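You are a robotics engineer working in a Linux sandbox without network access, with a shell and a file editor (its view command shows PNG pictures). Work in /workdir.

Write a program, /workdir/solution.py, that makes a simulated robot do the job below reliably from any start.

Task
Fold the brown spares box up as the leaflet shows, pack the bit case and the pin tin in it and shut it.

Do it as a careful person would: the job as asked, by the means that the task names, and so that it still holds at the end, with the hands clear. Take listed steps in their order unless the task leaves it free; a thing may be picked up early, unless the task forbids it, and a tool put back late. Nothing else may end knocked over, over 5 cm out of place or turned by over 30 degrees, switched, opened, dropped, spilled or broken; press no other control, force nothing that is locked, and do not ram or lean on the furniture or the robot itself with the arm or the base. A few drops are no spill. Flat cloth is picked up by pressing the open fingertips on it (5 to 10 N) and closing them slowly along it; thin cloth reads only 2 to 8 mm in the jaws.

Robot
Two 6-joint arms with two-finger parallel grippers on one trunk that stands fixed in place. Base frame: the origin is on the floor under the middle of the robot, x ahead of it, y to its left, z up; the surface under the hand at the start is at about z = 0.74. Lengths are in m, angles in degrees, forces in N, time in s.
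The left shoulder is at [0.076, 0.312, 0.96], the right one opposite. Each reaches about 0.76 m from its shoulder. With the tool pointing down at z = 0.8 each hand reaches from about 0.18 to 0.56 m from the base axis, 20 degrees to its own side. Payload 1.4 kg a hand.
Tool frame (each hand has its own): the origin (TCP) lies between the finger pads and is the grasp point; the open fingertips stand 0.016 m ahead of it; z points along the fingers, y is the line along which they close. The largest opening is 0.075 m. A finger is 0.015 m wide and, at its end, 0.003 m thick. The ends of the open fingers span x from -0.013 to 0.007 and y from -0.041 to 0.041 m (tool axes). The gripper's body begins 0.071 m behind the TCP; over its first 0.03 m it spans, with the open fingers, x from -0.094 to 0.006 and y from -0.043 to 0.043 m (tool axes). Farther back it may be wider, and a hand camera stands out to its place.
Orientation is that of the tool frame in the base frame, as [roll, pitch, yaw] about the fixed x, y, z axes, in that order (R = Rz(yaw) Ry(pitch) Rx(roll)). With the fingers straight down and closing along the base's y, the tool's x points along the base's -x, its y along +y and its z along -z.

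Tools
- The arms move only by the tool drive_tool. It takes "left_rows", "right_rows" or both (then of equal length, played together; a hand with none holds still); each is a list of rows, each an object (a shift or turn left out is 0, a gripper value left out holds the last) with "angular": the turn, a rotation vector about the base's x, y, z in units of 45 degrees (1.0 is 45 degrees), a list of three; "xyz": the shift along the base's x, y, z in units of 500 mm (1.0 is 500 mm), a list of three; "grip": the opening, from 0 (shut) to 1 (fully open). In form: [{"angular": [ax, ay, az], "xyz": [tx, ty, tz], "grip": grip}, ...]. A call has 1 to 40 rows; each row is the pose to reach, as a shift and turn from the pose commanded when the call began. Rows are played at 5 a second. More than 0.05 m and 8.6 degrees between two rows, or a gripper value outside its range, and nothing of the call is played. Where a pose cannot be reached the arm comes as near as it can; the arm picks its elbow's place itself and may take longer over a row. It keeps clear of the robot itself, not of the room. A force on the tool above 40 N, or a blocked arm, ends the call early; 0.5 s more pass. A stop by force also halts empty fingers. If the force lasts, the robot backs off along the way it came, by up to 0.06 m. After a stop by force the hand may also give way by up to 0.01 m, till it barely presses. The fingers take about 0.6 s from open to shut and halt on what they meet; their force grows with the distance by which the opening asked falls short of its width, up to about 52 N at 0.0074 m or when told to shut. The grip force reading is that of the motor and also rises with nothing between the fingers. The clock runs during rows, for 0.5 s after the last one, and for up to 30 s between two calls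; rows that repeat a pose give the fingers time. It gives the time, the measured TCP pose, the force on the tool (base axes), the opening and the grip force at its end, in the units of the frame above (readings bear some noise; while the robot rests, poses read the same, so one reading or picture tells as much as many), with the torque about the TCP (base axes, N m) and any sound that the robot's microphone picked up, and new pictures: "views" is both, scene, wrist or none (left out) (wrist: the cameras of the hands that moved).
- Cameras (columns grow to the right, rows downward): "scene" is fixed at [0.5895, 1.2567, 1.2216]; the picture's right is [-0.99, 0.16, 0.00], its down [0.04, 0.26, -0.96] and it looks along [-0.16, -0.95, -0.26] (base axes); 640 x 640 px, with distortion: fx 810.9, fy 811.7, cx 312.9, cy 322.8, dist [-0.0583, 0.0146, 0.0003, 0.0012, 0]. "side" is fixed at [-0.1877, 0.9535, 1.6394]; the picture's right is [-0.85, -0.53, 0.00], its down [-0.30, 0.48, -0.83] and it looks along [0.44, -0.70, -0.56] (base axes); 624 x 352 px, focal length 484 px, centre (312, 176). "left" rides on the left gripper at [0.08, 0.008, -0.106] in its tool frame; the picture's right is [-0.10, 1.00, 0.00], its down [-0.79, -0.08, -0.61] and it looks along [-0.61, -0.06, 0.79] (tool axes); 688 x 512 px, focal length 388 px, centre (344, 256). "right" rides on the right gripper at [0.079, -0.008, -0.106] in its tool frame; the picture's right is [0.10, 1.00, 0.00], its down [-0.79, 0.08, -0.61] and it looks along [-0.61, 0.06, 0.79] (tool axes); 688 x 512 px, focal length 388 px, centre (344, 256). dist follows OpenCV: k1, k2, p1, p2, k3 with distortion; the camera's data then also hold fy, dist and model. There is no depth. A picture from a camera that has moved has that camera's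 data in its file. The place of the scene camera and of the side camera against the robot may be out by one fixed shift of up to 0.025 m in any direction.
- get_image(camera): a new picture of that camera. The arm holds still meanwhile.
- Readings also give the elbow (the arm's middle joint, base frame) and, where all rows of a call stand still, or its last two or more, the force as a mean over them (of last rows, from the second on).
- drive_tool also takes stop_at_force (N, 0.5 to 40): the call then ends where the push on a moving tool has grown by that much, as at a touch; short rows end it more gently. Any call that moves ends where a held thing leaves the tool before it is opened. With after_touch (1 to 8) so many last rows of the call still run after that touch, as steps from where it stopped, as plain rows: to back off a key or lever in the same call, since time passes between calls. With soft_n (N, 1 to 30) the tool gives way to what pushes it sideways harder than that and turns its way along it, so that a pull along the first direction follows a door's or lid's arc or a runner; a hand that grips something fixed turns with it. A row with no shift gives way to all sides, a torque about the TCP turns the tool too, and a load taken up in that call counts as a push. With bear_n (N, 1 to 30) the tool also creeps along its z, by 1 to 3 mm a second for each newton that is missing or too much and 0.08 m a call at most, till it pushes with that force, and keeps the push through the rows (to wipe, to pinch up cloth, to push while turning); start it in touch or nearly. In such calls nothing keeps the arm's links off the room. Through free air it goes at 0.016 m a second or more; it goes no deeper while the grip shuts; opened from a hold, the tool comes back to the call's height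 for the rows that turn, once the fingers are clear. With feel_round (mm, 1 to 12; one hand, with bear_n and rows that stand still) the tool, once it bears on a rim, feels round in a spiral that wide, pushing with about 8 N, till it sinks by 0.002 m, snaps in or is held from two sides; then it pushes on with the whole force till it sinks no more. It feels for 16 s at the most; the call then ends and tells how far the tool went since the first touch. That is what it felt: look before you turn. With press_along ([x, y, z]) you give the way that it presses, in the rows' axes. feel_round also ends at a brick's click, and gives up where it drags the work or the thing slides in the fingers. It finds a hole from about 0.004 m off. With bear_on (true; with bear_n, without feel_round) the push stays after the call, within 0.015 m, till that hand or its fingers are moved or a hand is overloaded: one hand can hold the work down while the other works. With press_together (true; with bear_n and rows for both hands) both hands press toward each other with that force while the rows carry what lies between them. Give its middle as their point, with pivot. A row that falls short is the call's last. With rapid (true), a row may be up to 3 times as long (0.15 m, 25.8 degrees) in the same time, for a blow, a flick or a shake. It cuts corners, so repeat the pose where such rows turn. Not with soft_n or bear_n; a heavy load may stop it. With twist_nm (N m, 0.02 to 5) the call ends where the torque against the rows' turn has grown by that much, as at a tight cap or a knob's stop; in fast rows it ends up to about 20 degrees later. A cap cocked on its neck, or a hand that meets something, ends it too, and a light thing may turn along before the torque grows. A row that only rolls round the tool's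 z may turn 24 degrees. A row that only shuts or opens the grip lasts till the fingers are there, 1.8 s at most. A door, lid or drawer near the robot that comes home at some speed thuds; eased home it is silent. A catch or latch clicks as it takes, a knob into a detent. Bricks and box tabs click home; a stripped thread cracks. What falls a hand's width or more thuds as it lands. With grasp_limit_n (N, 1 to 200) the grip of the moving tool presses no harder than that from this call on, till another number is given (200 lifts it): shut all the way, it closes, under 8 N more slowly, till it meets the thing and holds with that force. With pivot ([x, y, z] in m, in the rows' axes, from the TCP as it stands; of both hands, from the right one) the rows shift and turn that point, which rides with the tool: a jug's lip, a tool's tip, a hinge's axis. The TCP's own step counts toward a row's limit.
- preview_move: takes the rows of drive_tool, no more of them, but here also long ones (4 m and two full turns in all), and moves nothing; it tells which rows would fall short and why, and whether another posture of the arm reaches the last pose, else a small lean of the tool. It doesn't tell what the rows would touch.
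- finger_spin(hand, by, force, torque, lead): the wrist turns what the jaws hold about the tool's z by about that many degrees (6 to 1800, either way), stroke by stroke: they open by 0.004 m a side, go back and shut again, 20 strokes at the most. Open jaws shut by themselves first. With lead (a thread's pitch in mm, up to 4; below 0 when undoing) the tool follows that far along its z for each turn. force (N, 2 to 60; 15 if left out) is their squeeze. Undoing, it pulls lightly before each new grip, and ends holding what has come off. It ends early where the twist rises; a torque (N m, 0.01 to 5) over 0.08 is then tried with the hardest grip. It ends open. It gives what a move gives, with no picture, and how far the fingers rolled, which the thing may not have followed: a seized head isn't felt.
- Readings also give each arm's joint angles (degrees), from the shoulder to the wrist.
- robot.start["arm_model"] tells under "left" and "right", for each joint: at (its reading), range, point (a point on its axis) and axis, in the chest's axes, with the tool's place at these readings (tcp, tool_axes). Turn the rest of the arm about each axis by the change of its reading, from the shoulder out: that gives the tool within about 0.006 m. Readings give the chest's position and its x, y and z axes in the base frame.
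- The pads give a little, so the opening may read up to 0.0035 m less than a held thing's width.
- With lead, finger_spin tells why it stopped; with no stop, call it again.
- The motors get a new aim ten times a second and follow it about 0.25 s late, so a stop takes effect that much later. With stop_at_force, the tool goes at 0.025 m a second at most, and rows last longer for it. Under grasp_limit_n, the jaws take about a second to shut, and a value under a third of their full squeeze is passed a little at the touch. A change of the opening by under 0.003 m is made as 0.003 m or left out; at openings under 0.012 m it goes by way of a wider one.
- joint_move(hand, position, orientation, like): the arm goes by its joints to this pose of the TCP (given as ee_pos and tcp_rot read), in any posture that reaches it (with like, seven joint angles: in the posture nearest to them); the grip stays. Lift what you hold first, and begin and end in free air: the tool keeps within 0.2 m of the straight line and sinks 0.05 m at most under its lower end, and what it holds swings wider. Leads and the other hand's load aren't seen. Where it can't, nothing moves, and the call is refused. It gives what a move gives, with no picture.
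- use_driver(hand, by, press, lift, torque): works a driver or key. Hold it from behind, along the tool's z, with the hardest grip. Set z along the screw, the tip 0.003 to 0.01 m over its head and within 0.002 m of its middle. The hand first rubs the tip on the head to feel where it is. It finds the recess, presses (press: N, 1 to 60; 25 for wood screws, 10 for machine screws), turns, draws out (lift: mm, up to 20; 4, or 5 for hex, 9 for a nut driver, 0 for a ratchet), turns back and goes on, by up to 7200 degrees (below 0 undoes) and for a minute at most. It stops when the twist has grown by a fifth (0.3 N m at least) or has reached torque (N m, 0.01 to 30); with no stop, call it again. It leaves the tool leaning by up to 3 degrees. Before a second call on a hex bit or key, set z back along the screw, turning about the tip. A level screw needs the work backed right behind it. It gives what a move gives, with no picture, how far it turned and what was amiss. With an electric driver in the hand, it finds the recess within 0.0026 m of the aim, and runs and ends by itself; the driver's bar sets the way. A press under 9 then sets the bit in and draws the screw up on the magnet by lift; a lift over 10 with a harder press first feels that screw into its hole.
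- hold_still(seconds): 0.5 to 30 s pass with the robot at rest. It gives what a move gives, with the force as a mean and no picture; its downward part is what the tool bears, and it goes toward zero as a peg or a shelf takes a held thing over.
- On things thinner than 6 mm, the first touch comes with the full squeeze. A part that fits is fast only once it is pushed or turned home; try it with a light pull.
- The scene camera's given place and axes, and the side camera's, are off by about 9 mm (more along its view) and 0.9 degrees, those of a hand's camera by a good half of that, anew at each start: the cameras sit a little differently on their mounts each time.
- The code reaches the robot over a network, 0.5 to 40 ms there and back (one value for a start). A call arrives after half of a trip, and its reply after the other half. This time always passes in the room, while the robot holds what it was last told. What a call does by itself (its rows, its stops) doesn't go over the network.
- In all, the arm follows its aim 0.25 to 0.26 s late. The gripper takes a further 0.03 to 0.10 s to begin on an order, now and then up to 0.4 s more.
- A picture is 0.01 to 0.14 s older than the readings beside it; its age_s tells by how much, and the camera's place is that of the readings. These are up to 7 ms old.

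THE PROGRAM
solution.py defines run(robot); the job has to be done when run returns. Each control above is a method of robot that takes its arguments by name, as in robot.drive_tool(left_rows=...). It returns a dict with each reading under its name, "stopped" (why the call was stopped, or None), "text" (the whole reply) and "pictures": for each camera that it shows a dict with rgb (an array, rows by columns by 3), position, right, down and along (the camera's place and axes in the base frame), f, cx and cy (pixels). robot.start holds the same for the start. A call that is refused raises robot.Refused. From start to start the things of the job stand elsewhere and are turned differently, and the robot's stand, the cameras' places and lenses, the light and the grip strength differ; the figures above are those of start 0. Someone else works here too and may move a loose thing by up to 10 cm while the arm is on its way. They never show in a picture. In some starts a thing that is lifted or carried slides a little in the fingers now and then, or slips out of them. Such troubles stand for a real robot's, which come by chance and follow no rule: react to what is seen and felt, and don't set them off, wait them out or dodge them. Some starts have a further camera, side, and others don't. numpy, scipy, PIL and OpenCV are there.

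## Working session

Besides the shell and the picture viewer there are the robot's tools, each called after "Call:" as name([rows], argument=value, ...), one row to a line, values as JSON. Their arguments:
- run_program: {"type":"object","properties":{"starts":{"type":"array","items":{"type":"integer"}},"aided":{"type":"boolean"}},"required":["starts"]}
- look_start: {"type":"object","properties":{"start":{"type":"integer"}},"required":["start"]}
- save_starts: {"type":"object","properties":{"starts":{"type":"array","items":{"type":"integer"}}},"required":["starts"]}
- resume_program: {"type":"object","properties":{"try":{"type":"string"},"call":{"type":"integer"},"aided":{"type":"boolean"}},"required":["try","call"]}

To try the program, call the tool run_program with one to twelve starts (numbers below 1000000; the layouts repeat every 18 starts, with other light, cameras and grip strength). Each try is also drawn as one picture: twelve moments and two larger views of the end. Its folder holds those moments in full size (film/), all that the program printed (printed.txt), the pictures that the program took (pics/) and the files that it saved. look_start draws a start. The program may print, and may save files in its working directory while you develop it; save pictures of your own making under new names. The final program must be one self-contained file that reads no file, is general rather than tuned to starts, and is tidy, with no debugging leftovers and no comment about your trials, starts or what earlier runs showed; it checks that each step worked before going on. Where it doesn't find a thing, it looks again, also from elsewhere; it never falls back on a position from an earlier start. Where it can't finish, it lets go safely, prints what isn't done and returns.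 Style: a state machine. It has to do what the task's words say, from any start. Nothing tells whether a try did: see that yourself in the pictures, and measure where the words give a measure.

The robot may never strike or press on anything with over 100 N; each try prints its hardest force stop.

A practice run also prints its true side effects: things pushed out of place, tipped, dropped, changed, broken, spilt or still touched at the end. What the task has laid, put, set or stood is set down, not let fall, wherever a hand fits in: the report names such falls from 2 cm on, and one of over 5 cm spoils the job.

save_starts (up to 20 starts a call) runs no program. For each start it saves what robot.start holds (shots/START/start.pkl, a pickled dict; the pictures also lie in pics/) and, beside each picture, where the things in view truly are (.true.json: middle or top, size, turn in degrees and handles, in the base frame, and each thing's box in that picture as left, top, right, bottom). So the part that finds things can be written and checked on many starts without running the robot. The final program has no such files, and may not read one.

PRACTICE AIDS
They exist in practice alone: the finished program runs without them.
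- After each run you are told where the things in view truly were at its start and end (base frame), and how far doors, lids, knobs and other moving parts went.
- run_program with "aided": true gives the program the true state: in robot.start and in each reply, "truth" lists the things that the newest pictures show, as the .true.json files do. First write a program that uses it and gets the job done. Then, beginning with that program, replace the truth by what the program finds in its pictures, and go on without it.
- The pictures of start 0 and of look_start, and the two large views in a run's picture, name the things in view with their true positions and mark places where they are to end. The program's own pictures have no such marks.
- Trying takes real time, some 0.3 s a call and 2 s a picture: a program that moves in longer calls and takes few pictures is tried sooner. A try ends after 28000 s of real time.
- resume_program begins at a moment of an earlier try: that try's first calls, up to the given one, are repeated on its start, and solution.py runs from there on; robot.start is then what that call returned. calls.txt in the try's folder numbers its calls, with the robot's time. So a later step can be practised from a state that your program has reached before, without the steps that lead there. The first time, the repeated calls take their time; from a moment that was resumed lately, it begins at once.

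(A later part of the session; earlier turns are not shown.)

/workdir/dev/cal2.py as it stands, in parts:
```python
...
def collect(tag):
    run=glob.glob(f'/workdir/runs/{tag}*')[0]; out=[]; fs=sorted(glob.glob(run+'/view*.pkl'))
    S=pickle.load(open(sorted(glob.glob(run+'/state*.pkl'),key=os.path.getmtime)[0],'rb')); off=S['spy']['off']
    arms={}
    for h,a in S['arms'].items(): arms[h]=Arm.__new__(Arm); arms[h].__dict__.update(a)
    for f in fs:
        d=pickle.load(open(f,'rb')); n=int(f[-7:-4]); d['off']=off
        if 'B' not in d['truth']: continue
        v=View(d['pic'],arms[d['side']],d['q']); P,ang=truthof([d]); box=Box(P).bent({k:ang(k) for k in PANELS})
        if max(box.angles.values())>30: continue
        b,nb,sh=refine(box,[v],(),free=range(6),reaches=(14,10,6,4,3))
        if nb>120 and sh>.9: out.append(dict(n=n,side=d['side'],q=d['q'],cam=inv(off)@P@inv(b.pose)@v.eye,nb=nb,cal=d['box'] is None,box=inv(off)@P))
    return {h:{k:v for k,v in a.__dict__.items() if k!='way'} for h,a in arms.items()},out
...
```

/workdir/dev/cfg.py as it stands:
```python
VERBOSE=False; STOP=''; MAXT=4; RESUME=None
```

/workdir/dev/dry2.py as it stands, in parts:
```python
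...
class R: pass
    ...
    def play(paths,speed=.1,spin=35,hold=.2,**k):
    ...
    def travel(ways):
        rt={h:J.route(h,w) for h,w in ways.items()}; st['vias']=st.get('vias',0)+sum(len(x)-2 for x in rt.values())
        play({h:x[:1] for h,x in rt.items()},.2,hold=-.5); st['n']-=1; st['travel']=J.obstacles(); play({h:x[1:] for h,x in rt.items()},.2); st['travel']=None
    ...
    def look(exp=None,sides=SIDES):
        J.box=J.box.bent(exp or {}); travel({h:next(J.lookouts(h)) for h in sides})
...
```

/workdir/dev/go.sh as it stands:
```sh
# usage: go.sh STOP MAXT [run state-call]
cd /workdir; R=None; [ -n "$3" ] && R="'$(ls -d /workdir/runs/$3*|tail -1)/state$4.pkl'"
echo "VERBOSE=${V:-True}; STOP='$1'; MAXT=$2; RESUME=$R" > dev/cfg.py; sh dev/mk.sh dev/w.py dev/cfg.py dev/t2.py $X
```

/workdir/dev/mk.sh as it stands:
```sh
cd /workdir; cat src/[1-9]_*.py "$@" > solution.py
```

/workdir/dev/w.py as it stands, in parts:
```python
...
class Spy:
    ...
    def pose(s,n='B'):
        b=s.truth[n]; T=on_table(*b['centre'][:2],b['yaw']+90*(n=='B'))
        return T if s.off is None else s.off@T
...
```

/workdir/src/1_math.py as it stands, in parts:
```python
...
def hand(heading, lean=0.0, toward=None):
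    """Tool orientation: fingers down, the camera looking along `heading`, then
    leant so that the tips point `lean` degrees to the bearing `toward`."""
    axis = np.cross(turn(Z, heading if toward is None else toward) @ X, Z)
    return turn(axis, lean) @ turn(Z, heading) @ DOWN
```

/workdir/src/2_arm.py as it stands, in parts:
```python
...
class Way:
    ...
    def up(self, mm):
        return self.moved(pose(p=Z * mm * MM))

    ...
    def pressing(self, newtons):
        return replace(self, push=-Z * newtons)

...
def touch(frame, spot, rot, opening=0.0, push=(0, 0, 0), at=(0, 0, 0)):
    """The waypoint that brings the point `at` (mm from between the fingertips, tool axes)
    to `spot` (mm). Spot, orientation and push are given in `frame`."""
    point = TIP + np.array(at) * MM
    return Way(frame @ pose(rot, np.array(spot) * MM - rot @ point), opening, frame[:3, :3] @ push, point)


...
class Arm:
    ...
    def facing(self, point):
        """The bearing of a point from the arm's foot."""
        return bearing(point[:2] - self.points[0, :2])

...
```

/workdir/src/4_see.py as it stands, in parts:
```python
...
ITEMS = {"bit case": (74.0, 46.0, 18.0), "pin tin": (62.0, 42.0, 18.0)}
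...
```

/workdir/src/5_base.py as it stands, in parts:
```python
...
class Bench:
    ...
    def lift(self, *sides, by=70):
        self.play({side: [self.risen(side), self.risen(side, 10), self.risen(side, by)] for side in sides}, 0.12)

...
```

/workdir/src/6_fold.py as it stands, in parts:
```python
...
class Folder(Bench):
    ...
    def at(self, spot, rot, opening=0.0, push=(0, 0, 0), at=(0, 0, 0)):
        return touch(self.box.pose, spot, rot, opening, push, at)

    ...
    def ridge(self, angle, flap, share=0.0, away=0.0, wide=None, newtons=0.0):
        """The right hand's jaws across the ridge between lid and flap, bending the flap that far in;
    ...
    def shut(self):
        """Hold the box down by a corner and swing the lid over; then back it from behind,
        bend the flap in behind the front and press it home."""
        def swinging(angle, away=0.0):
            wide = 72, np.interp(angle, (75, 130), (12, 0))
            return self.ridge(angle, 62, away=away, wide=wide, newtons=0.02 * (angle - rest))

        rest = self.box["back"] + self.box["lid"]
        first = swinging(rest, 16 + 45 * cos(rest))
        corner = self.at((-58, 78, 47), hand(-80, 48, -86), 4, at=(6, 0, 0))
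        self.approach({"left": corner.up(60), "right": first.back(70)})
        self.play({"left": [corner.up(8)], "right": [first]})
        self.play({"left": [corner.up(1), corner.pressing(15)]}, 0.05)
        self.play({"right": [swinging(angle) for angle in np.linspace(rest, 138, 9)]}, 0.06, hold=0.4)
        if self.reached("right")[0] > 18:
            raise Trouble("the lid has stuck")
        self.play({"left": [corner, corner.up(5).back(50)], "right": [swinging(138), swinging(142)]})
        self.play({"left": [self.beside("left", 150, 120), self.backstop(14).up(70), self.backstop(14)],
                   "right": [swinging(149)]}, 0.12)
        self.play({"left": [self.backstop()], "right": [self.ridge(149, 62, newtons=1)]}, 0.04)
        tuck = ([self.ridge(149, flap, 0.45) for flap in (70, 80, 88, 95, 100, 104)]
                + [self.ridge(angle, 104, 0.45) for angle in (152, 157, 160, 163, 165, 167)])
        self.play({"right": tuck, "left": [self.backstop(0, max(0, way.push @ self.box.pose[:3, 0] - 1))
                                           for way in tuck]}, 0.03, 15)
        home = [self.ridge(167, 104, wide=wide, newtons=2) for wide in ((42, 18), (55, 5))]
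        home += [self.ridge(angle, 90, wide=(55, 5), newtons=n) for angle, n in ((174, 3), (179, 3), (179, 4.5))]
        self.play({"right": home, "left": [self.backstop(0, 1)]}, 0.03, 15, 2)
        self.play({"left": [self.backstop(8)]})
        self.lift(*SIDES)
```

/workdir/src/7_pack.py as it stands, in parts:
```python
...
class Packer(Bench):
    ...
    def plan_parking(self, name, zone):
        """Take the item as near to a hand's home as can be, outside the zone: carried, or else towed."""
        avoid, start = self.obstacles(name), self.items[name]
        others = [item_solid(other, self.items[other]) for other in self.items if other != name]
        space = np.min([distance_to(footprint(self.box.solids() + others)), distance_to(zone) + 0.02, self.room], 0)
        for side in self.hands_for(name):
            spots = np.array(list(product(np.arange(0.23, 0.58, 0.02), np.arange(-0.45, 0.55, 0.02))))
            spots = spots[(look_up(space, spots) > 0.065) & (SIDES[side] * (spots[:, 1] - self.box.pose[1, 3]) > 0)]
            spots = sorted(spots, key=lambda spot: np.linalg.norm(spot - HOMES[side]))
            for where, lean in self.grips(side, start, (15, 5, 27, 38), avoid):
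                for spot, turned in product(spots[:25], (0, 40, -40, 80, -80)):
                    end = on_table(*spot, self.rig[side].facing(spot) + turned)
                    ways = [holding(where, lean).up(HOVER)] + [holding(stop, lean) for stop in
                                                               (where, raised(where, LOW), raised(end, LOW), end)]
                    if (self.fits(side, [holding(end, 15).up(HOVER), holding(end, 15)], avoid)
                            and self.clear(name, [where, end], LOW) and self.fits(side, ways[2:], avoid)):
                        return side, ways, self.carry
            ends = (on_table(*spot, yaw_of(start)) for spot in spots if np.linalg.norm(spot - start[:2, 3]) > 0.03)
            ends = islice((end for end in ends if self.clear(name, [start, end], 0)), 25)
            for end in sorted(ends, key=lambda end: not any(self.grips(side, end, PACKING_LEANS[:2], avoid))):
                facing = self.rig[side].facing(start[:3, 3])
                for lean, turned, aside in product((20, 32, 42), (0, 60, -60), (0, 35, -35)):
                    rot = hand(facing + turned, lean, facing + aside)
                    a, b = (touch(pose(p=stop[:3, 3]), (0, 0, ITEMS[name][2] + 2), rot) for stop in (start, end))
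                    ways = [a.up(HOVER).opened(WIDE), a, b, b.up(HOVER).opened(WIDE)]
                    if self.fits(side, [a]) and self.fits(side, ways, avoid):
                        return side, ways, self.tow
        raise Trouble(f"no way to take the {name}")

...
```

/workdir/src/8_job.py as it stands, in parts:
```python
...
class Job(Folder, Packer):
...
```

```bash
cd /workdir; grep -v refine runs/090*/log.txt | cut -c1-165 | sed -n '1,95p'
```

```text
== #0 t=0 real=0
find the blank
cal rms 1.33 mean 0.94 15 [-0.8  1.6 -4.6] [-0.3 -0.6 -0.  -2.9 -1.3  1.6] [-0.4 -1.5  1.2] [ 4.7  3.9 -5. ] [-0.3  0.3 -0.1 -1.6  2.2 -0.1] [0.1 1.7 7.6]
  #53 t=69 saw [467.3  53.1] -107.6 box[-3 -12 1]  
off [10.3 -5.9] -0.6
== #53 t=69 real=80 bc [ 618.9 -189.3] err[ 2.1 -1.9] 0 pt [646.7 145.7] err[ 1.3 -1. ] 0
put the box in place
  #57 l [-126.4  -25.7    3.5] F[ 1  6 12] w0.0/37 r [ 87.9 -16.5   5.9] F[ 0  6 13] w0.0/39  box[4 -80 -0]
  #58 l [-126.2  -23.8    4.3] F[ 0  5 13] w0.0/37 r [ 87.9 -16.1   6. ] F[-1  6 12] w0.0/40  box[4 -80 -0]
  #63 t=88 saw [388.1  72.7] -107.6 box[-2 1 -0]  
== #63 t=88 real=105 bc [ 618.9 -189.3] err[ 2.1 -1.9] 0 pt [645.3 151.6] err[ 7.3 -1.8] 0
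put the box in place
  #67 l [-106.5   57.8    4.3] F[ 3  5 12] w0.0/38 r [ 50.5 197.8   6.4] F[ 6 -3 12] w0.0/38  box[-24 -6 47]
  #68 l [-105.2   57.6    4.5] F[ 0  5 13] w0.0/38 r [ 50.8 198.3   6.2] F[ 6 -2 12] w0.0/37  box[-24 -6 47]
  #69 l [-101.9   57.7    4.6] F[ 0  3 13] w0.0/38 r [ 51.3 198.9   6.3] F[ 3 -3 12] w0.0/38  box[-24 -6 47]
  #70 l [-101.2   57.8    4.6] F[-3  4 13] w0.0/38 r [ 51.7 199.3   6.2] F[ 3 -2 13] w0.0/38  box[-24 -6 47]
  #75 t=110 saw [387.7  98.1] -60.0 box[2 1 -1]  
== #75 t=110 real=133 bc [ 618.9 -189.3] err[ 2.1 -1.9] 0 pt [645.3 151.6] err[ 7.3 -1.8] 0
put the box in place
  #79 l [-86.8   8.    4.8] F[ 1  6 10] w0.0/40 r [129.9 -43.3   6.6] F[-3 -5 11] w0.0/37  box[18 -8 21]
  #80 l [-87.6   3.1   4.5] F[ 1  5 12] w0.0/40 r [137.6 -23.6   7.5] F[ 0 -9 11] w0.0/37  box[19 -8 25]
  #81 l [-87.9   3.    4.4] F[ 2  5 11] w0.0/41 r [137.2 -24.    7.3] F[ 0 -4 11] w0.0/37  box[19 -8 25]
  #82 l [-88.3   2.9   4.3] F[ 3  6 11] w0.0/40 r [135.6 -24.6   7.6] F[ 1 -1 11] w0.0/37  box[19 -8 25]
  #87 t=130 saw [389.1  77.7] -35.2 box[1 1 1]  
== #87 t=130 real=157 bc [ 618.9 -189.3] err[ 2.1 -1.9] 0 pt [645.3 151.6] err[ 7.3 -1.8] 0
move the pin tin out of the way
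  #92 >> None ["left hand out of reach, approached as far as the arm can: row 36 (row 36: the arm would meet the robot's body; short by 0.012 m and 0.0 degrees)"]
  trouble: the left hand fell short
  #100 t=157 saw [389.   77.6] -35.1 box[1 1 0]  
== #100 t=157 real=180 bc [ 618.9 -189.3] err[ 2.1 -1.9] 0 pt [643.7 148.7] err[-286.2 -170.6] 1
move the pin tin out of the way
  trouble: the pin tin is not where it was
  #111 t=174 saw [389.   77.6] -35.1 box[1 1 0]  
== #111 t=174 real=194 bc [ 618.9 -189.3] err[ 2.1 -1.9] 0
find the pin tin
  #120 t=185 saw [389.7  79. ] -34.7 box[1 -0 0]  
== #120 t=185 real=206 bc [ 618.9 -189.3] err[ 2.1 -1.9] 0 pt [378.2 356.7] err[4.2 0.8] 1
put the box in place
  #124 l [-68.3  90.9   4. ] F[ 4  5 14] w0.0/41 r [ 78.  -40.9   6.5] F[-3 -6 12] w0.0/40  box[-2 10 23]
  #125 l [-73.4  86.4   4.2] F[ 4  5 13] w0.0/41 r [ 85.6 -32.4   7.2] F[-2 -5  9] w0.0/41  box[-1 10 27]
  #126 l [-73.1  86.3   4.3] F[ 4  6 12] w0.0/41 r [ 85.4 -32.9   6.9] F[-2 -2 11] w0.0/41  box[-1 10 27]
  #127 l [-72.4  86.2   4.3] F[ 1  7 13] w0.0/41 r [ 84.8 -33.6   6.1] F[-2 -3 12] w0.0/40  box[-1 10 27]
  #132 t=205 saw [394.   88.9] -8.4 box[1 -1 1]  
== #132 t=205 real=230 bc [ 618.9 -189.3] err[ 2.1 -1.9] 0 pt [378.2 356.7] err[4.2 0.8] 1
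put the box in place
  #136 l [-23.9  97.4   4.2] F[ 5  4 12] w0.0/41 r [   8.8 -127.7    6.6] F[-4  4 14] w0.0/39  box[-3 -12 6]
  #141 t=222 saw [387.9  79.8] -2.4 box[2 -2 -0]  
== #141 t=222 real=249 bc [ 618.9 -189.3] err[ 2.1 -1.9] 0 pt [378.2 356.7] err[4.2 0.8] 1
move the pin tin out of the way
  #154 t=249 saw [388.   77.5] -3.0 box[1 0 0]  
== #154 t=249 real=274 bc [ 618.9 -189.3] err[ 2.1 -1.9] 0 pt [346.6 370.6] err[-2.5  2.9] 0
put the box in place
  #158 l [-11.1 111.8   4. ] F[ 6  1 10] w0.0/40 r [   3.3 -117.6    6.7] F[-4  2 14] w0.0/37  box[0 0 1]
  #163 t=266 saw [387.2  79.6] -1.7 box[1 -2 0]  
== #163 t=266 real=296 bc [ 618.9 -189.3] err[ 2.1 -1.9] 0 pt [346.6 370.6] err[-2.5  2.9] 0
lift the left side
  #167 l [ 0.5 67.7  2.7] F[ 0 -4 25] w74.6/0  box[1 -2 0]
  #168 l [-0.  68.2  2.7] F[ 0  1 24] w66.4/10  box[1 1 -1]
  #169 l [-1.4 70.5  2.7] F[ 1  1 21] w53.9/7 ls=36 box[1 1 -1]
  #170 ls=14 box[1 1 -1]
  #173 t=287 saw [388.  82.] -1.8 box[1 -1 -1] ls=15/14 
== #173 t=287 real=329 bc [ 618.9 -189.3] err[ 2.1 -1.9] 0 pt [346.6 370.6] err[-2.5  2.9] 0
fold the left side up
  #177 r [-1.1  2.1  4. ] F[-1 -2 19] w0.0/38  box[1 -1 -1]
  #178 l [-1.5 70.5 24.2] F[-1  3  4] w0.0/41 lfe=-2 ls=135 box[1 -1 -1]
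  #179 ls=77 box[1 -1 -1]
  #183 t=312 saw [388.4  80.6] -2.2 box[0 0 -0] ls=79/77 
== #183 t=312 real=368 bc [ 618.9 -189.3] err[ 2.1 -1.9] 0 pt [346.6 370.6] err[-2.5  2.9] 0
lift the right side
  #187 r [  0.1 -67.5   1.5] F[-1  3 25] w74.6/0  box[0 0 -0]
  #188 r [ -1.  -68.2   2.2] F[-2 -3 22] w69.5/10 rs=2 box[0 -3 1]
  #189 r [ -2.6 -72.3   0.9] F[-1 -4 22] w53.2/7 rs=34 box[0 -3 1]
  #190 rs=14 box[0 -2 -0]
  #193 t=333 saw [387.6  81.3] -1.8 box[1 -2 -1] rs=16/14 
== #193 t=333 real=399 bc [ 618.9 -189.3] err[ 2.1 -1.9] 0 pt [346.6 370.6] err[-2.5  2.9] 0
fold the right side up
  #197 l [-1.7 -2.5  4.9] F[-1  0 21] w0.0/37  box[1 -2 -1]
  #198 r [  1.3 -72.   26.9] F[-1 -5  5] w0.0/41 rbe=-4 rfe=-4 rs=136 box[1 -2 -1]
  #199 rbe=-1 rfe=-1 rs=78 box[1 -2 -1]
  #203 t=359 saw [388.2  80.4] -1.9 box[0 -1 -1] rs=81/78 
== #203 t=359 real=438 bc [ 618.9 -189.3] err[ 2.1 -1.9] 0 pt [346.6 370.6] err[-2.5  2.9] 0
fold the left ears in
  #208 r [ -1.5 -52.6   4.6] F[ 0 -2 22] w0.0/41  box[0 -1 -1]
  #210 l [61.6 56.9 20.8] F[0 0 1] w48.2/0 lbe=101 box[0 -1 0]
  #211 l [32.9 67.3 17.7] F[ 3 -1 -1] w58.1/0 lbe=145 box[0 -1 0]
  #212 lbe=162 ls=85 box[0 -1 0]
  #213 lbe=92 ls=75 box[0 -1 0]
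  #215 l [-28.9  70.7  23.7] F[-1  0  0] w0.0/41 lfe=155 ls=70 box[0 -1 0]
  #216 lfe=87 box[0 -1 0]
  #217 l [ 0.2 91.2 32. ] F[1 3 0] w0.0/41 ls=92 box[0 -1 0]
  #218 ls=78 box[0 -1 0]
  #222 t=412 saw [387.4  78.7] -2.0 box[1 0 0] ls=77/78 lfe=86/87 lbe=92/92 
== #222 t=412 real=519 bc [ 618.9 -189.3] err[ 2.1 -1.9] 0 pt [346.6 370.6] err[-2.5  2.9] 0
fold the right ears in
  #227 l [-3.  52.4  4.9] F[ 0  1 23] w0.0/39  box[1 0 0]
```

View /workdir/runs/090_start11/film.png

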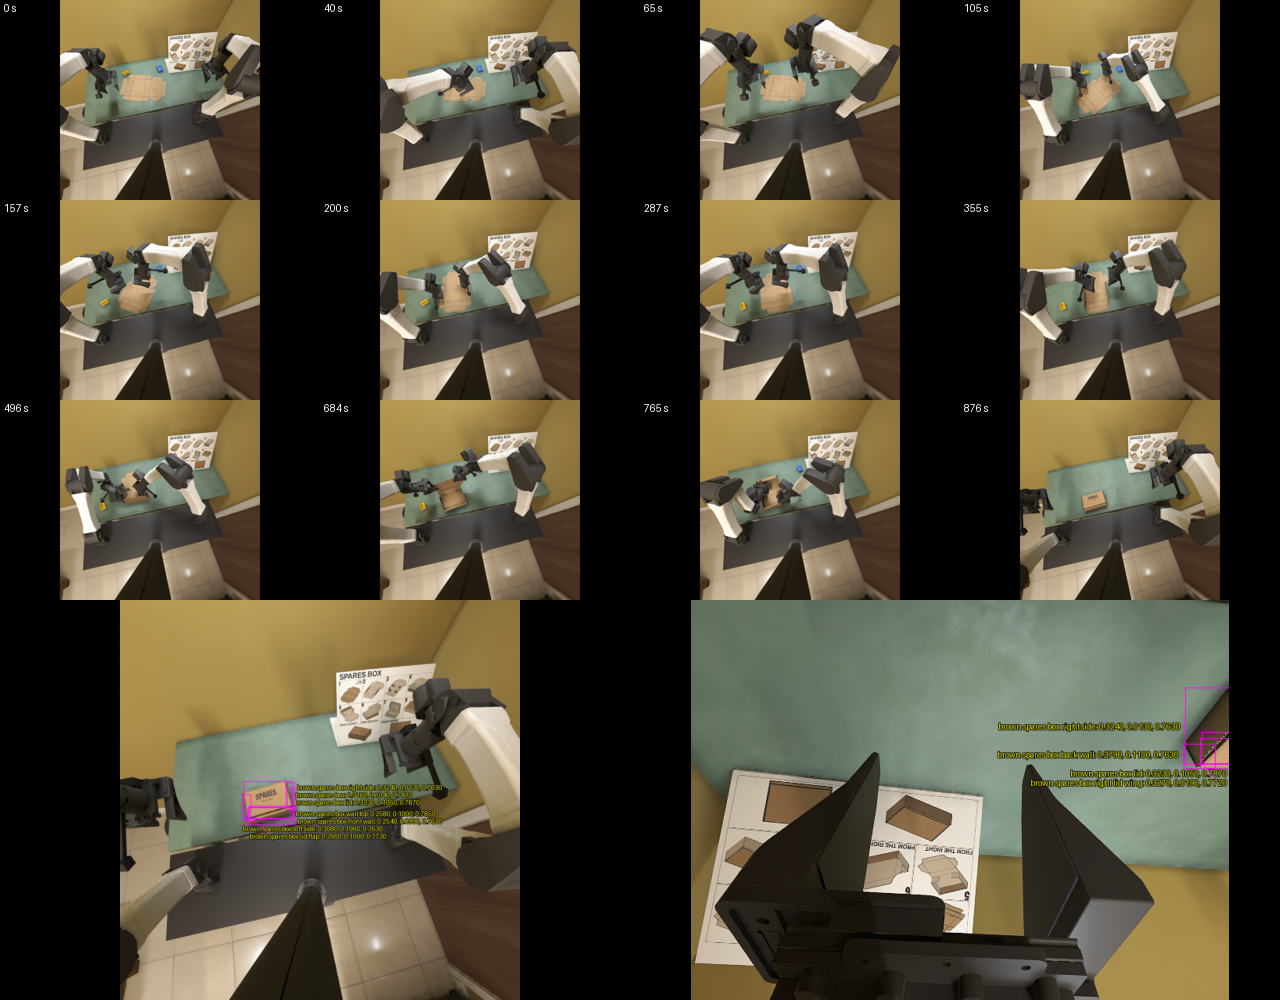

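```bash
cd /workdir; grep -v refine runs/090*/log.txt | cut -c1-165 | sed -n '96,250p' | grep -v '^=='
```

```text
  #229 r [ 62.  -55.8  22.5] F[-4 -2  1] w47.5/0 rbe=99 box[1 0 0]
  #230 r [ 33.  -69.   15.1] F[2 1 0] w56.5/0 rbe=147 box[1 0 0]
  #231 rbe=161 rs=85 box[1 0 0]
  #232 rbe=91 rs=75 box[1 0 0]
  #234 r [-29.3 -73.8  21.8] F[-1  0  0] w0.0/37 rfe=160 rs=71 box[1 0 0]
  #235 rfe=90 box[1 0 0]
  #236 r [  0.6 -91.6  32.9] F[ 0 -3  0] w0.0/37 rs=92 box[1 0 0]
  #237 rs=79 box[1 0 0]
  #241 t=466 saw [387.9  80.6] -1.6 box[1 -2 0] rs=81/79 rfe=90/90 rbe=92/91 
fold the front up
  #245 rs=81 box[-0 -2 0]
  #246 rs=63 box[-0 0 0] t5
  #248 rs=82 box[-0 -2 0] t1
  #249 rs=79 box[-0 -2 0] t2
  #252 fw=2 box[-0 -3 0] t3
  #253 r [-18.2 -33.   -0.7] F[ 0 -2 27] w0.0/41 fw=18 box[-0 -2 0]
  #254 l [-71.3  80.6  55. ] F[-3  3 -1] w75.0/0 fw=90 lfe=90 box[2 -3 0]
  #255 fw=49 lfe=87 box[2 -3 0]
  #259 t=507 saw [389.4  78.6] -2.4 box[0 0 1] front=48/49 
roll the front over until its tabs click
  #263 rs=81 box[0 -2 1]
  #264 r [ 24.4 -97.5  17.5] F[1 3 0] w2.2/53  box[3 -5 3]
  #265 r [ 13.9 -93.5  15.2] F[-1 -1 11] w2.2/53 rs=88 box[-3 -1 0]
  #267 t=518 saw [392.8  72.4] 0.7 box[-0 2 -0] rs=91/88 front=48/48 
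  #270 l [-64.6  37.1  77. ] F[0 0 0] w0.0/41 fw=89 iw=2 lfe=89 wt=2 box[1 1 -0] t1
  #271 l [-51.1  39.3  80.3] F[-3  0  1] w49.5/0 fw=91 iw=8 lfe=92 rfe=98 wt=9 box[4 3 -2]
  #272 l [-27.3  40.2  55.6] F[ 0 -1  6] w49.7/1 iw=23 lfe=99 ls=82 rfe=108 wt=56 box[4 3 -2]
  #273 l [-58.4  37.7  22.4] F[-1  0  6] w33.0/1 iw=51 lfe=93 ls=88 rfe=93 wt=84 box[4 3 -2]
  #274 l [-59.2  36.5  19.3] F[2 0 7] w8.8/53 iw=110 lfe=90 rfe=90 wt=70 box[4 3 -2]
  #278 r [-52.8 -55.3  49.1] F[-1 -1 21] w0.0/39  box[5 4 -1] t1
  #279 l [-61.8  37.7  12.4] F[1 0 1] w14.5/0 iw=108 box[4 4 -0]
  #280 l [-61.6  37.9  12.4] F[2 0 4] w8.6/53 wt=72 box[3 5 -0] t1
  #281 >> None ['heard: click, click']
  #281 l [-62.3  38.1  12.2] F[1 0 0] w14.5/0 fw=89 iw=98 wt=81 box[3 5 -0]
  #286 t=557 saw [395.6  79.6] 0.7 box[-0 -2 -0] front=89/89 top=85/81 inner=95/98 ls=90/89 rs=90/89 
put the box in place
  #292 l [-73.5 115.   23.9] F[0 0 0] w2.2/53  box[-53 25 6]
  #297 t=578 saw [342.5 104. ] 7.0 box[0 0 -1]  
fold the back up
  #301 iw=100 box[0 0 0]
  #302 r [-61.  -50.2  23.4] F[ 1 -1  2] w9.2/16  box[0 0 0]
  #306 l [164.6 108.1  14.4] F[ 1 -1 -2] w74.8/0 r [-60.  -54.7  21. ] F[-2  0 12] w9.2/16 bw=7 llw=3 l=3 box[1 -1 0] t1
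  #307 l [ 49.4 108.2  99.9] F[ 3  1 -1] w74.8/1 llw=9 l=12 box[-3 1 1] t1
  #308 bw=44 llw=2 box[-3 1 1]
  #311 l=1 box[-2 1 1]
  #313 t=613 saw [336.7 104.9] 8.6 box[1 0 -0] back=45/44 lid=1/1 
crease the lid
  #318 r [-58.4 -49.2  22.1] F[0 1 2] w9.2/14  box[3 1 -1]
  #319 r [-64.3 -51.2  21.6] F[0 1 4] w9.2/15  box[-3 2 0] t23
  #322 llw=-1 l=9 box[-2 2 0] t22
  #323 l [111.3 107.7 115.2] F[-1  0  6] w2.2/53 r [-59.3 -52.8  19.4] F[2 1 9] w9.2/15 bw=56 l=17 box[3 2 0]
  #324 l [ 71.  106.9 104.8] F[-1 -1  2] w2.0/53 l=72 box[3 2 0]
  #325 l=40 box[3 2 0]
  #326 bw=38 l=37 box[3 2 0]
  #327 wt=79 box[3 2 0]
  #331 t=646 saw [342.3 106.3] 7.7 box[1 1 -0] back=40/38 lid=35/37 
fold the left wing in
  #335 l=39 box[1 0 -0] t2
  #336 bw=45 l=33 box[-4 -1 -0] t23
  #340 llw=135 lf=-4 box[-14 0 -1] t23
  #341 llw=76 lf=0 box[-13 -2 -0] t22
  #343 l [108.3  56.7 104.7] F[-1  3  1] w10.1/2 r [107.3  58.8 102.4] F[-1 -2  0] w2.2/53 llw=167 box[-10 -2 -0] t22
  #344 llw=94 box[-8 -1 -0] t23
  #345 bw=42 box[-3 -1 1]
  #349 t=694 saw [344.7 105.9] 8.6 box[1 -1 -0] back=44/42 lid=32/33 lw=98/94 
fold the right wing in
  #354 bw=44 box[-3 -0 -0] t24
  #358 llw=92 lf=-6 rlw=135 box[-16 -2 1] t23
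  #359 lf=0 rlw=76 box[-12 2 -0] t23
  #361 r [105.1 -55.4 105.6] F[-1 -4  1] w9.7/2 l [105.1 -57.5 104.4] F[-1  3  0] w2.2/53 rlw=168 box[-10 2 -0] t23
  #362 rlw=94 box[-10 1 -0] t24
  #367 t=742 saw [344.1 107.5] 8.8 box[2 -0 -0] back=46/44 lid=30/32 rw=97/94 
fold the flap in
  #371 iw=102 box[1 -1 -0]
  #372 r [-63.5 -51.6  22.8] F[2 0 1] w9.0/20  box[0 -4 -2]
  #373 r [-62.6 -52.1  22.5] F[1 1 4] w9.0/20  box[2 -2 -1] t12
  #376 lf=-2 box[2 -2 -1] t12
  #377 r [-57.7 -54.8  20.6] F[-2  0 10] w9.0/19 bw=25 lf=106 box[4 -2 -1]
  #378 bw=42 l=36 lf=60 box[4 -2 -1]
  #384 t=777 saw [341.8 105. ] 7.4 box[1 -1 -1] back=45/42 lid=34/36 flap=62/60 
pack the bit case
  #400 t=804 saw [341.9 103.1] 7.0 box[1 1 -1]  
pack the pin tin
  #416 t=830 saw [341.8 105.2] 7.5 box[1 -1 -1]  
shut the lid
  #420 l [-65.4  79.8  45.7] F[-1 -1 17] w4.0/0  box[1 -1 -1]
  #421 r [ -0.4  -5.  101.7] F[1 0 0] w74.6/0 l=57 box[1 -2 -1]
  #422 r [-4.8 -5.6 98.2] F[2 0 0] w71.7/0 bw=87 box[-0 -2 -1]
  #423 r [-13.3  -5.9  89.4] F[1 0 0] w71.7/0 bw=91 l=62 box[-0 -2 -1]
  #424 r [-17.4  -7.   92. ] F[-2 -1  1] w39.8/0 bw=86 l=68 lf=63 box[-3 -2 -2]
  #425 r [-25.8  -7.4  71.1] F[-4  1  2] w31.5/1 l [66.5 -5.1 32.7] F[3 0 0] w0.0/40 lbe=89 l=85 lf=104 rbe=89 rlw=93 box[-0 -2 -2]
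  #426 r [-27.8  -7.2  55.1] F[ 0 -1 10] w55.7/0 l [60.9 -3.4 33. ] F[-1  0  1] w0.0/41 l=90 lf=89 box[-16 -4 -3]
  #431 t=872 saw [326.  100.2] 4.4 box[1 -1 -0] back=87/87 lid=90/90 flap=87/89 
The box is folded, packed and shut.
```

```bash
cd /workdir; sed -i "s/    for h,a in S\['arms'\].items(): arms\[h\]=Arm.__new__(Arm); arms\[h\].__dict__.update(a)/&; arms[h].mount_error.ndim==2 or arms[h].calibrate(np.r_[a['mount_error'],a['offsets'],np.zeros(6)])/" dev/cal2.py; python3 dev/cal2.py 090; python3 dev/cal5.py 088 062 090;  python3 dev/cal4.py 090
```

```text
090 57 21
1.1749539116201153 [1.46 1.28 1.07 0.91 1.3  0.92]
[ 0.     0.028  0.018  0.12   0.169  0.113 -0.008  0.    -0.013] [0.2   0.003 0.011 0.025 0.05  0.102 0.007 0.001 0.014]
[ 1.67 -3.17  1.41] [-0.05 -0.1  -0.06] [ 0.32  0.1  -0.36  2.75  0.9  -1.21] [12.3  -0.97 -0.41] [-0.11 -0.36 -0.05]
[ 0.87 -5.81  3.19] [0.46 0.3  0.22] [-0.23 -0.41  0.    2.05  1.12  0.19] [ 7.57  2.93 -3.33] [ 0.36 -0.58 -0.04]
[ -3.72  -2.05 -10.06] [0.05 0.39 0.51] [-0.6  -0.16 -0.03 -1.63 -1.04 -2.16] [-5.45 -1.98  0.12] [-0.04 -0.51  0.1 ]
[4.87 4.48 0.33] [-0.24 -0.07 -0.19] [ 0.39 -0.72 -0.1   3.05  2.8   0.09] [12.74  1.58 -3.43] [ 0.23 -0.1   0.06]
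[-0.41  2.07 -4.96] [ 0.53 -0.15 -0.2 ] [-0.82 -1.03  0.51 -2.77 -1.41  1.82] [-11.49  -0.46  -0.79] [ 0.1  -0.61  0.13]
[ 3.78  5.08 -6.62] [ 0.6   0.01 -0.08] [ 0.56 -0.28  0.44 -1.29  2.19  0.26] [-1.66  2.94  2.01] [ 0.01 -0.79  0.09]
090 ref 1.39 [[-11.71  -0.45  -0.5 ]
 [ -1.48   2.7    1.86]] [[ 0.14 -0.54  0.14]
 [-0.07 -0.74  0.1 ]]
(0, 0, 0) 19 1.72 tip rms [1.98 0.93 1.42] max [4.69 1.91 2.46] common [ 8.58 -5.18 -0.59] -0.8
[[-1.4  0.1  0.3  0.1  2.1  1.9  1.4  1.5  1.6  4.7]
 [ 0.6  0.2  0.5  0.5  0.5 -1.1 -1.   1.9  0.9 -1. ]
 [-2.5 -1.9 -1.1 -1.5 -1.3 -2.3 -0.   0.3  0.6  0.3]]
(1, 0, 0) 19 1.55 tip rms [1.48 1.12 1.59] max [3.37 2.13 2.71] common [ 9.56 -4.95 -0.61] -0.7
(1, 0, 1) 19 1.43 tip rms [0.77 1.38 1.61] max [1.63 2.54 3.01] common [ 9.74 -5.07 -0.25] -0.7
(1, 1, 0) 19 1.42 tip rms [0.98 0.99 1.08] max [2.16 1.8  1.73] common [ 8.57 -5.34 -0.38] -0.7
(1, 1, 1) 19 1.28 tip rms [0.52 0.83 0.93] max [0.84 1.71 1.64] common [ 8.53 -5.54 -0.03] -0.7
```

```bash
cd /workdir; python3 - <<'E'
def sub(p,a,b):
    s=open(p).read(); assert s.count(a)==1,(p,a,s.count(a)); open(p,'w').write(s.replace(a,b))
p='src/6_fold.py'
sub(p,"for wide in ((42, 18), (55, 5))]","for wide in ((35, 15), (42, -6))]")
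sub(p,"self.ridge(angle, 90, wide=(55, 5), newtons=n)","self.ridge(angle, 90, wide=(42, -6), newtons=n)")
p='src/7_pack.py'
sub(p,'''                facing = self.rig[side].facing(start[:3, 3])
                for lean, turned, aside in product((20, 32, 42), (0, 60, -60), (0, 35, -35)):
                    rot = hand(facing + turned, lean, facing + aside)
                    a, b = (touch(pose(p=stop[:3, 3]), (0, 0, ITEMS[name][2] + 2), rot) for stop in (start, end))
''','''                facing = self.rig[side].facing(start[:3, 3])
                for lean, turned, aside in product((20, 32, 42), (0, 60, -60), (0, 35, -35)):
                    a, b = (touch(pose(p=stop[:3, 3]), (0, 0, ITEMS[name][2] + 2),
                                  hand(facing + turned, slope, facing + aside))
                            for stop, slope in ((start, lean), (end, 20)))
''')
E
cat > dev/x.py <<'E'
_shut=Job.shut
def shut(self):
    for u in(-52,-49):
        top = self.at((u, -30, 47), hand(15, 30, 85))
        self.travel({'right':top.up(60)}); self.play({"right": [top.up(8)]})
        self.play({"right": [top.up(1), top.pressing(15)]}, 0.05, hold=0.6); self.lift('right'); self.look()
    _shut(self)
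Job.shut=shut
E
python3 dev/dry2.py v 11 | grep -E "shut|tow"; X=dev/x.py V=True sh dev/go.sh '' 1 090 416
```

```text
11  move the pin tin out of  tow left [486. 431.] wall=-27#2 vias 0 t14 cpu1.4
11  pack the bit case tow right [ 346.2 -108.4] wall=-1#2 vias 0 t568 cpu1.1
11  shut the lid  air=28#1 deck=8#6 gap=30#12 vias 1 t638 cpu0.4
```

Call:
resume_program(try="090_start11", call=416, aided=true)

```text
start 11: the program ran to its end; ended at 900 s after 30 calls; force stops 0; side effects: none; picture: runs/091_start11/film.png
truly, at the start (base frame, m): brown spares box middle [0.457, 0.059, 0.741], turned 163.0 degrees; bit case middle [0.609, -0.18, 0.749], turned 4.0 degrees; brown spares box inside top [0.456, 0.057, 0.743], turned 163.0 degrees; pin tin middle [0.635, 0.152, 0.749], turned 112.0 degrees; brown spares box right front ear middle [0.375, 0.174, 0.741], turned to -0.0 degrees (shut 90.0, open 0.0); brown spares box right side middle [0.349, 0.092, 0.741], turned to 0.0 degrees (shut 90.0, open 0.0); brown spares box wall top middle [0.489, 0.162, 0.741], turned to -0.0 degrees (shut 90.0, open 0.0); brown spares box front wall middle [0.482, 0.138, 0.741], turned to -0.0 degrees (shut 90.0, open 0.0); brown spares box inner wall middle [0.496, 0.185, 0.741], turned to 0.0 degrees (shut 90.0, open 0.0); brown spares box right back ear middle [0.325, 0.013, 0.741], turned to 0.0 degrees (shut 90.0, open 0.0); brown spares box back wall middle [0.432, -0.021, 0.741], turned to -0.0 degrees (shut 90.0, open 0.0); brown spares box right lid wing middle [0.31, -0.067, 0.741], turned to 0.0 degrees (shut 90.0, open 0.0); brown spares box left front ear middle [0.59, 0.106, 0.741], turned to -0.0 degrees (shut 90.0, open 0.0); brown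 spares box left side middle [0.565, 0.025, 0.741], turned to 0.0 degrees (shut 90.0, open 0.0); brown spares box lid middle [0.409, -0.095, 0.741], turned to -0.0 degrees (shut 90.0, open 0.0); box leaflet middle [0.626, -0.468, 0.873], turned -93.0 degrees
truly, at the end (base frame, m): brown spares box middle [0.328, 0.109, 0.741], turned -83.0 degrees; bit case middle [0.334, 0.074, 0.752], turned 8.0 degrees; brown spares box inside top [0.33, 0.109, 0.743], turned -83.0 degrees; pin tin middle [0.323, 0.147, 0.752], turned 7.0 degrees; brown spares box left side middle [0.317, 0.199, 0.763], turned to 89.7 degrees (shut 90.0, open 0.0); brown spares box left lid wing middle [0.323, 0.195, 0.765], turned to 90.6 degrees (shut 90.0, open 0.0); brown spares box left front ear middle [0.262, 0.165, 0.763], turned to 89.6 degrees (shut 90.0, open 0.0); brown spares box wall top middle [0.27, 0.101, 0.785], turned to 78.6 degrees (shut 90.0, open 0.0); brown spares box left back ear middle [0.378, 0.182, 0.763], turned to 89.6 degrees (shut 90.0, open 0.0); brown spares box lid middle [0.335, 0.109, 0.781], turned to 95.9 degrees (shut 90.0, open 0.0); brown spares box inner wall middle [0.274, 0.102, 0.765], turned to 100.2 degrees (shut 90.0, open 0.0); brown spares box front wall middle [0.267, 0.101, 0.763], turned to 89.4 degrees (shut 90.0, open 0.0); brown spares box lid flap middle [0.278, 0.102, 0.761], turned to 83.7 degrees (shut 90.0, open 0.0); brown spares box back wall middle [0.39, 0.116, 0.763], turned to 87.4 degrees (shut 90.0, open 0.0); brown spares box right front ear middle [0.278, 0.037, 0.763], turned to 89.6 degrees (shut 90.0, open 0.0); brown spares box right lid wing middle [0.344, 0.024, 0.765], turned to 92.6 degrees (shut 90.0, open 0.0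)
truly, parts that move: brown spares box right front ear turns from 90 (shut) to 0 (open) degrees: -0 at the start, -4.4 to 159.6 on the way, 89.6 at the end; brown spares box right side turns from 90 (shut) to 0 (open) degrees: 0 at the start, -0.1 to 136.5 on the way, 89.8 at the end; brown spares box wall top turns from 90 (shut) to 0 (open) degrees: -0 at the start, -0.2 to 83.8 on the way, 78.6 at the end; brown spares box front wall turns from 90 (shut) to 0 (open) degrees: -0 at the start, -0.2 to 91.4 on the way, 89.4 at the end; brown spares box inner wall turns from 90 (shut) to 0 (open) degrees: 0 at the start, 0 to 110.4 on the way, 100.2 at the end; brown spares box right back ear turns from 90 (shut) to 0 (open) degrees: 0 at the start, -4.4 to 161.4 on the way, 89.9 at the end; brown spares box back wall turns from 90 (shut) to 0 (open) degrees: -0 at the start, -0.6 to 90.6 on the way, 87.4 at the end; brown spares box right lid wing turns from 90 (shut) to 0 (open) degrees: 0 at the start, -0.1 to 167.5 on the way, 92.6 at the end
calls 446 real 88 troubles 0 The box is folded, packed and shut.
```

```bash
cd /workdir; cat $(ls -d runs/*|tail -1)/log.txt | cut -c1-170
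```

```text
== #416 t=830 real=0 bc [349.1  65.3] err[ 1.2 -4.3] 0 pt [334.1 150.5] err[-3.2  8.4] 1
shut the lid
  #417 r [-52.7 -30.8 104.6] F[2 0 0] w0.0/39  box[1 -1 -1]
  #418 r [-53.3 -29.7  55. ] F[-1 -1  1] w0.0/40  box[1 -1 -1]
  #419 r [-52.7 -32.1  49.4] F[ 1  0 18] w0.0/40  box[1 -1 -1]
  #420 r [-53.3 -30.  116.3] F[0 0 0] w0.0/40  box[1 -1 -1]
   refine 358 0.95
  #423 t=842 saw [341.6 105.2] 7.3 box[1 -1 -1]  
  #424 r [-49.6 -30.4 104.7] F[ 0  0 -1] w0.0/41  box[1 -1 -1]
  #425 r [-50.4 -30.3  55.2] F[0 0 1] w0.0/41  box[1 -1 -1]
  #426 r [-49.7 -32.1  49.5] F[ 0  0 18] w0.0/41  box[0 -1 -1]
  #427 r [-51.1 -30.  115.3] F[0 0 0] w0.0/41 iw=100 box[0 -1 -1]
   refine 378 0.95
  #430 t=855 saw [341.6 105.2] 7.3 box[0 -1 -1]  
  #431 l [-59.   79.4 108.2] F[1 0 0] w4.4/0  box[0 -1 -1]
  #433 l [-58.8  79.3  55.4] F[ 0 -1  1] w4.4/0 r [135.9  -5.4 115.1] F[-2 -1  0] w71.9/0  box[0 -1 -1]
  #434 l [-65.   81.1  45.8] F[ 0 -1 16] w4.2/0  box[1 -1 -1]
  #435 r [  0.6  -5.5 102.3] F[2 1 0] w71.9/0 l=57 box[1 -1 -1]
  #436 l [-61.2 115.8  86.9] F[ 0 -1  0] w4.4/0 r [-4.9 -5.6 98.2] F[ 0 -1 -1] w71.9/0 bw=87 box[1 -1 -1]
  #437 l [80.1 -5.6 33.4] F[-3  1  1] w0.0/40 r [-13.6  -6.3  88.5] F[1 1 1] w72.2/0 bw=91 l=63 box[1 -1 -1]
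  #438 l [66.6 -4.7 31.5] F[2 0 0] w0.0/41 r [-16.   -6.8  92.6] F[-1  0  1] w40.0/0 bw=87 l=66 lf=64 box[-1 -2 -2]
  #439 r [-25.4  -8.2  71. ] F[-4 -2  3] w31.7/1 l [67.1 -5.1 32.6] F[4 1 0] w0.0/41 lbe=89 l=85 lf=102 rbe=89 rlw=93 box[1 -1 -2]
  #440 r [-27.5  -6.7  47.1] F[ 0 -2  5] w40.9/0 l [64.  -4.2 33.4] F[-1  0  0] w0.0/41 lbe=91 l=95 lf=85 rbe=92 rs=90 box[-3 -0 -1]
  #441 l [75.3 -5.4 35. ] F[2 0 0] w0.0/41  box[-3 -0 -1]
  #442 l [ 75.3  -3.2 102.5] F[ 0  1 -1] w0.0/40 r [-29.8  -6.9 115.3] F[-1 -1  0] w40.9/0 lbe=90 lf=84 rbe=90 box[-3 -0 -1]
   refine 326 1.0
  #445 t=895 saw [338.3 103.3] 6.6 box[1 1 -0] back=87/87 lid=91/96 flap=87/84 
The box is folded, packed and shut.
```

```bash
cd /workdir; python3 - <<'E'
def sub(p,a,b):
    s=open(p).read(); assert s.count(a)==1,(p,a,s.count(a)); open(p,'w').write(s.replace(a,b))
p='src/6_fold.py'
sub(p,"((174, 3), (179, 3), (179, 4.5))]","((174, 3), (178, 3.5))]")
sub(p,"corner = self.at((-58, 78, 47)","corner = self.at((-55.5, 78, 47)")
E
V=False sh dev/go.sh '' 5
```

```text
(no output)
```

Call:
run_program(starts=[33,22], aided=true)

```text
start 33: the program ran to its end; ended at 783 s after 385 calls; force stops 0; side effects: none; picture: runs/092_start33/film.png
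truly, at the start (base frame, m): brown spares box middle [0.307, 0.058, 0.741], turned -107.0 degrees; bit case middle [0.552, -0.122, 0.749], turned -91.0 degrees; brown spares box inside top [0.308, 0.058, 0.743], turned -107.0 degrees; pin tin middle [0.388, 0.241, 0.749], turned 177.0 degrees; box leaflet middle [0.431, -0.417, 0.873], turned -104.0 degrees; brown spares box left side middle [0.339, 0.167, 0.741], turned to 0.0 degrees (shut 90.0, open 0.0); brown spares box left front ear middle [0.257, 0.191, 0.741], turned to -0.0 degrees (shut 90.0, open 0.0); brown spares box left back ear middle [0.418, 0.143, 0.741], turned to 0.0 degrees (shut 90.0, open 0.0); brown spares box front wall middle [0.227, 0.082, 0.741], turned to -0.0 degrees (shut 90.0, open 0.0); brown spares box back wall middle [0.387, 0.034, 0.741], turned to -0.0 degrees (shut 90.0, open 0.0); brown spares box left lid wing middle [0.493, 0.11, 0.741], turned to 0.0 degrees (shut 90.0, open 0.0); brown spares box wall top middle [0.203, 0.089, 0.741], turned to -0.0 degrees (shut 90.0, open 0.0); brown spares box inner wall middle [0.18, 0.096, 0.741], turned to 0.0 degrees (shut 90.0, open 0.0); brown spares box lid middle [0.461, 0.012, 0.741], turned to -0.0 degrees (shut 90.0, open 0.0); brown spares box right side middle [0.274, -0.05, 0.741], turned to 0.0 degrees (shut 90.0, open 0.0); brown spares box right front ear middle [0.193, -0.025, 0.741], turned to -0.0 degrees (shut 90.0, open 0.0)
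truly, at the end (base frame, m): brown spares box middle [0.348, 0.104, 0.741], turned -83.0 degrees; bit case middle [0.352, 0.066, 0.752], turned -173.0 degrees; brown spares box inside top [0.349, 0.104, 0.743], turned -83.0 degrees; pin tin middle [0.346, 0.138, 0.752], turned -174.0 degrees; box leaflet middle [0.431, -0.417, 0.873], turned -104.0 degrees; brown spares box left side middle [0.337, 0.195, 0.763], turned to 89.2 degrees (shut 90.0, open 0.0); brown spares box left lid wing middle [0.342, 0.191, 0.768], turned to 91.4 degrees (shut 90.0, open 0.0); brown spares box left front ear middle [0.282, 0.162, 0.763], turned to 89.5 degrees (shut 90.0, open 0.0); brown spares box wall top middle [0.29, 0.097, 0.785], turned to 78.0 degrees (shut 90.0, open 0.0); brown spares box left back ear middle [0.398, 0.178, 0.763], turned to 89.7 degrees (shut 90.0, open 0.0); brown spares box lid middle [0.355, 0.105, 0.784], turned to 93.6 degrees (shut 90.0, open 0.0); brown spares box lid flap middle [0.298, 0.098, 0.766], turned to 86.0 degrees (shut 90.0, open 0.0); brown spares box inner wall middle [0.293, 0.098, 0.765], turned to 100.9 degrees (shut 90.0, open 0.0); brown spares box front wall middle [0.286, 0.097, 0.763], turned to 89.5 degrees (shut 90.0, open 0.0); brown spares box back wall middle [0.41, 0.111, 0.763], turned to 87.1 degrees (shut 90.0, open 0.0); brown spares box right front ear middle [0.297, 0.033, 0.763], turned to 89.5 degrees (shut 90.0, open 0.0)
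truly, parts that move: brown spares box left side turns from 90 (shut) to 0 (open) degrees: 0 at the start, -0.1 to 135 on the way, 89.2 at the end; brown spares box left front ear turns from 90 (shut) to 0 (open) degrees: -0 at the start, -1.4 to 151 on the way, 89.5 at the end; brown spares box left back ear turns from 90 (shut) to 0 (open) degrees: 0 at the start, -1.4 to 160.2 on the way, 89.7 at the end; brown spares box front wall turns from 90 (shut) to 0 (open) degrees: -0 at the start, -0 to 91.3 on the way, 89.5 at the end; brown spares box back wall turns from 90 (shut) to 0 (open) degrees: -0 at the start, -0.7 to 90.2 on the way, 87.1 at the end; brown spares box left lid wing turns from 90 (shut) to 0 (open) degrees: 0 at the start, -0.5 to 166.7 on the way, 91.4 at the end; brown spares box wall top turns from 90 (shut) to 0 (open) degrees: -0 at the start, -0 to 88 on the way, 78 at the end; brown spares box inner wall turns from 90 (shut) to 0 (open) degrees: 0 at the start, 0 to 109.3 on the way, 100.9 at the end
calls 385 real 1039 troubles 0 The box is folded, packed and shut.

start 22: the program ran to its end; ended at 192 s after 147 calls; force stops 0; side effects: none; picture: runs/092_start22/film.png
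truly, at the start (base frame, m): brown spares box middle [0.465, -0.073, 0.741], turned -85.0 degrees; bit case middle [0.621, -0.22, 0.749], turned -168.0 degrees; brown spares box inside top [0.466, -0.073, 0.743], turned -85.0 degrees; pin tin middle [0.529, 0.251, 0.749], turned -38.0 degrees; brown spares box left front ear middle [0.37, 0.031, 0.741], turned to -0.0 degrees (shut 90.0, open 0.0); brown spares box left side middle [0.454, 0.039, 0.741], turned to 0.0 degrees (shut 90.0, open 0.0); brown spares box inner wall middle [0.333, -0.085, 0.741], turned to 0.0 degrees (shut 90.0, open 0.0); brown spares box wall top middle [0.357, -0.083, 0.741], turned to -0.0 degrees (shut 90.0, open 0.0); brown spares box front wall middle [0.382, -0.081, 0.741], turned to -0.0 degrees (shut 90.0, open 0.0); brown spares box left back ear middle [0.537, 0.046, 0.741], turned to 0.0 degrees (shut 90.0, open 0.0); box leaflet middle [0.626, -0.512, 0.873], turned -91.0 degrees; brown spares box back wall middle [0.548, -0.066, 0.741], turned to -0.0 degrees (shut 90.0, open 0.0); brown spares box right front ear middle [0.39, -0.194, 0.741], turned to -0.0 degrees (shut 90.0, open 0.0); brown spares box left lid wing middle [0.619, 0.044, 0.741], turned to 0.0 degrees (shut 90.0, open 0.0); brown spares box right side middle [0.475, -0.186, 0.741], turned to 0.0 degrees (shut 90.0, open 0.0); brown spares box lid middle [0.625, -0.059, 0.741], turned to -0.0 degrees (shut 90.0, open 0.0)
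truly, at the end (base frame, m): brown spares box middle [0.465, -0.073, 0.741], turned -85.0 degrees; bit case middle [0.621, -0.22, 0.749], turned -168.0 degrees; brown spares box inside top [0.466, -0.073, 0.743], turned -85.0 degrees; pin tin middle [0.529, 0.251, 0.749], turned -38.0 degrees; brown spares box left side middle [0.454, 0.039, 0.741], turned to 0.0 degrees (shut 90.0, open 0.0); brown spares box left back ear middle [0.537, 0.046, 0.741], turned to 0.0 degrees (shut 90.0, open 0.0); brown spares box back wall middle [0.548, -0.066, 0.741], turned to -0.0 degrees (shut 90.0, open 0.0); brown spares box left front ear middle [0.37, 0.031, 0.741], turned to -0.0 degrees (shut 90.0, open 0.0); brown spares box front wall middle [0.382, -0.081, 0.741], turned to -0.0 degrees (shut 90.0, open 0.0); brown spares box left lid wing middle [0.619, 0.044, 0.741], turned to 0.0 degrees (shut 90.0, open 0.0); brown spares box lid middle [0.625, -0.059, 0.741], turned to -0.0 degrees (shut 90.0, open 0.0); brown spares box wall top middle [0.357, -0.083, 0.741], turned to -0.0 degrees (shut 90.0, open 0.0); brown spares box inner wall middle [0.333, -0.085, 0.741], turned to 0.0 degrees (shut 90.0, open 0.0); brown spares box right side middle [0.475, -0.186, 0.741], turned to 0.0 degrees (shut 90.0, open 0.0); brown spares box right back ear middle [0.557, -0.179, 0.741], turned to 0.0 degrees (shut 90.0, open 0.0); brown spares box right front ear middle [0.39, -0.194, 0.741], turned to -0.0 degrees (shut 90.0, open 0.0)
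truly, parts that move: brown spares box left front ear turns from 90 (shut) to 0 (open) degrees: -0 at the start, -0 to -0 on the way, -0 at the end; brown spares box left side turns from 90 (shut) to 0 (open) degrees: 0 at the start, 0 to 0 on the way, 0 at the end; brown spares box inner wall turns from 90 (shut) to 0 (open) degrees: 0 at the start, 0 to 0 on the way, 0 at the end; brown spares box wall top turns from 90 (shut) to 0 (open) degrees: -0 at the start, -0 to -0 on the way, -0 at the end; brown spares box front wall turns from 90 (shut) to 0 (open) degrees: -0 at the start, -0 to -0 on the way, -0 at the end; brown spares box left back ear turns from 90 (shut) to 0 (open) degrees: 0 at the start, 0 to 0 on the way, 0 at the end; brown spares box back wall turns from 90 (shut) to 0 (open) degrees: -0 at the start, -0 to -0 on the way, -0 at the end; brown spares box right front ear turns from 90 (shut) to 0 (open) degrees: -0 at the start, -0 to -0 on the way, -0 at the end
calls 147 real 204 troubles 5   trouble: too few good pictures of the blank
```

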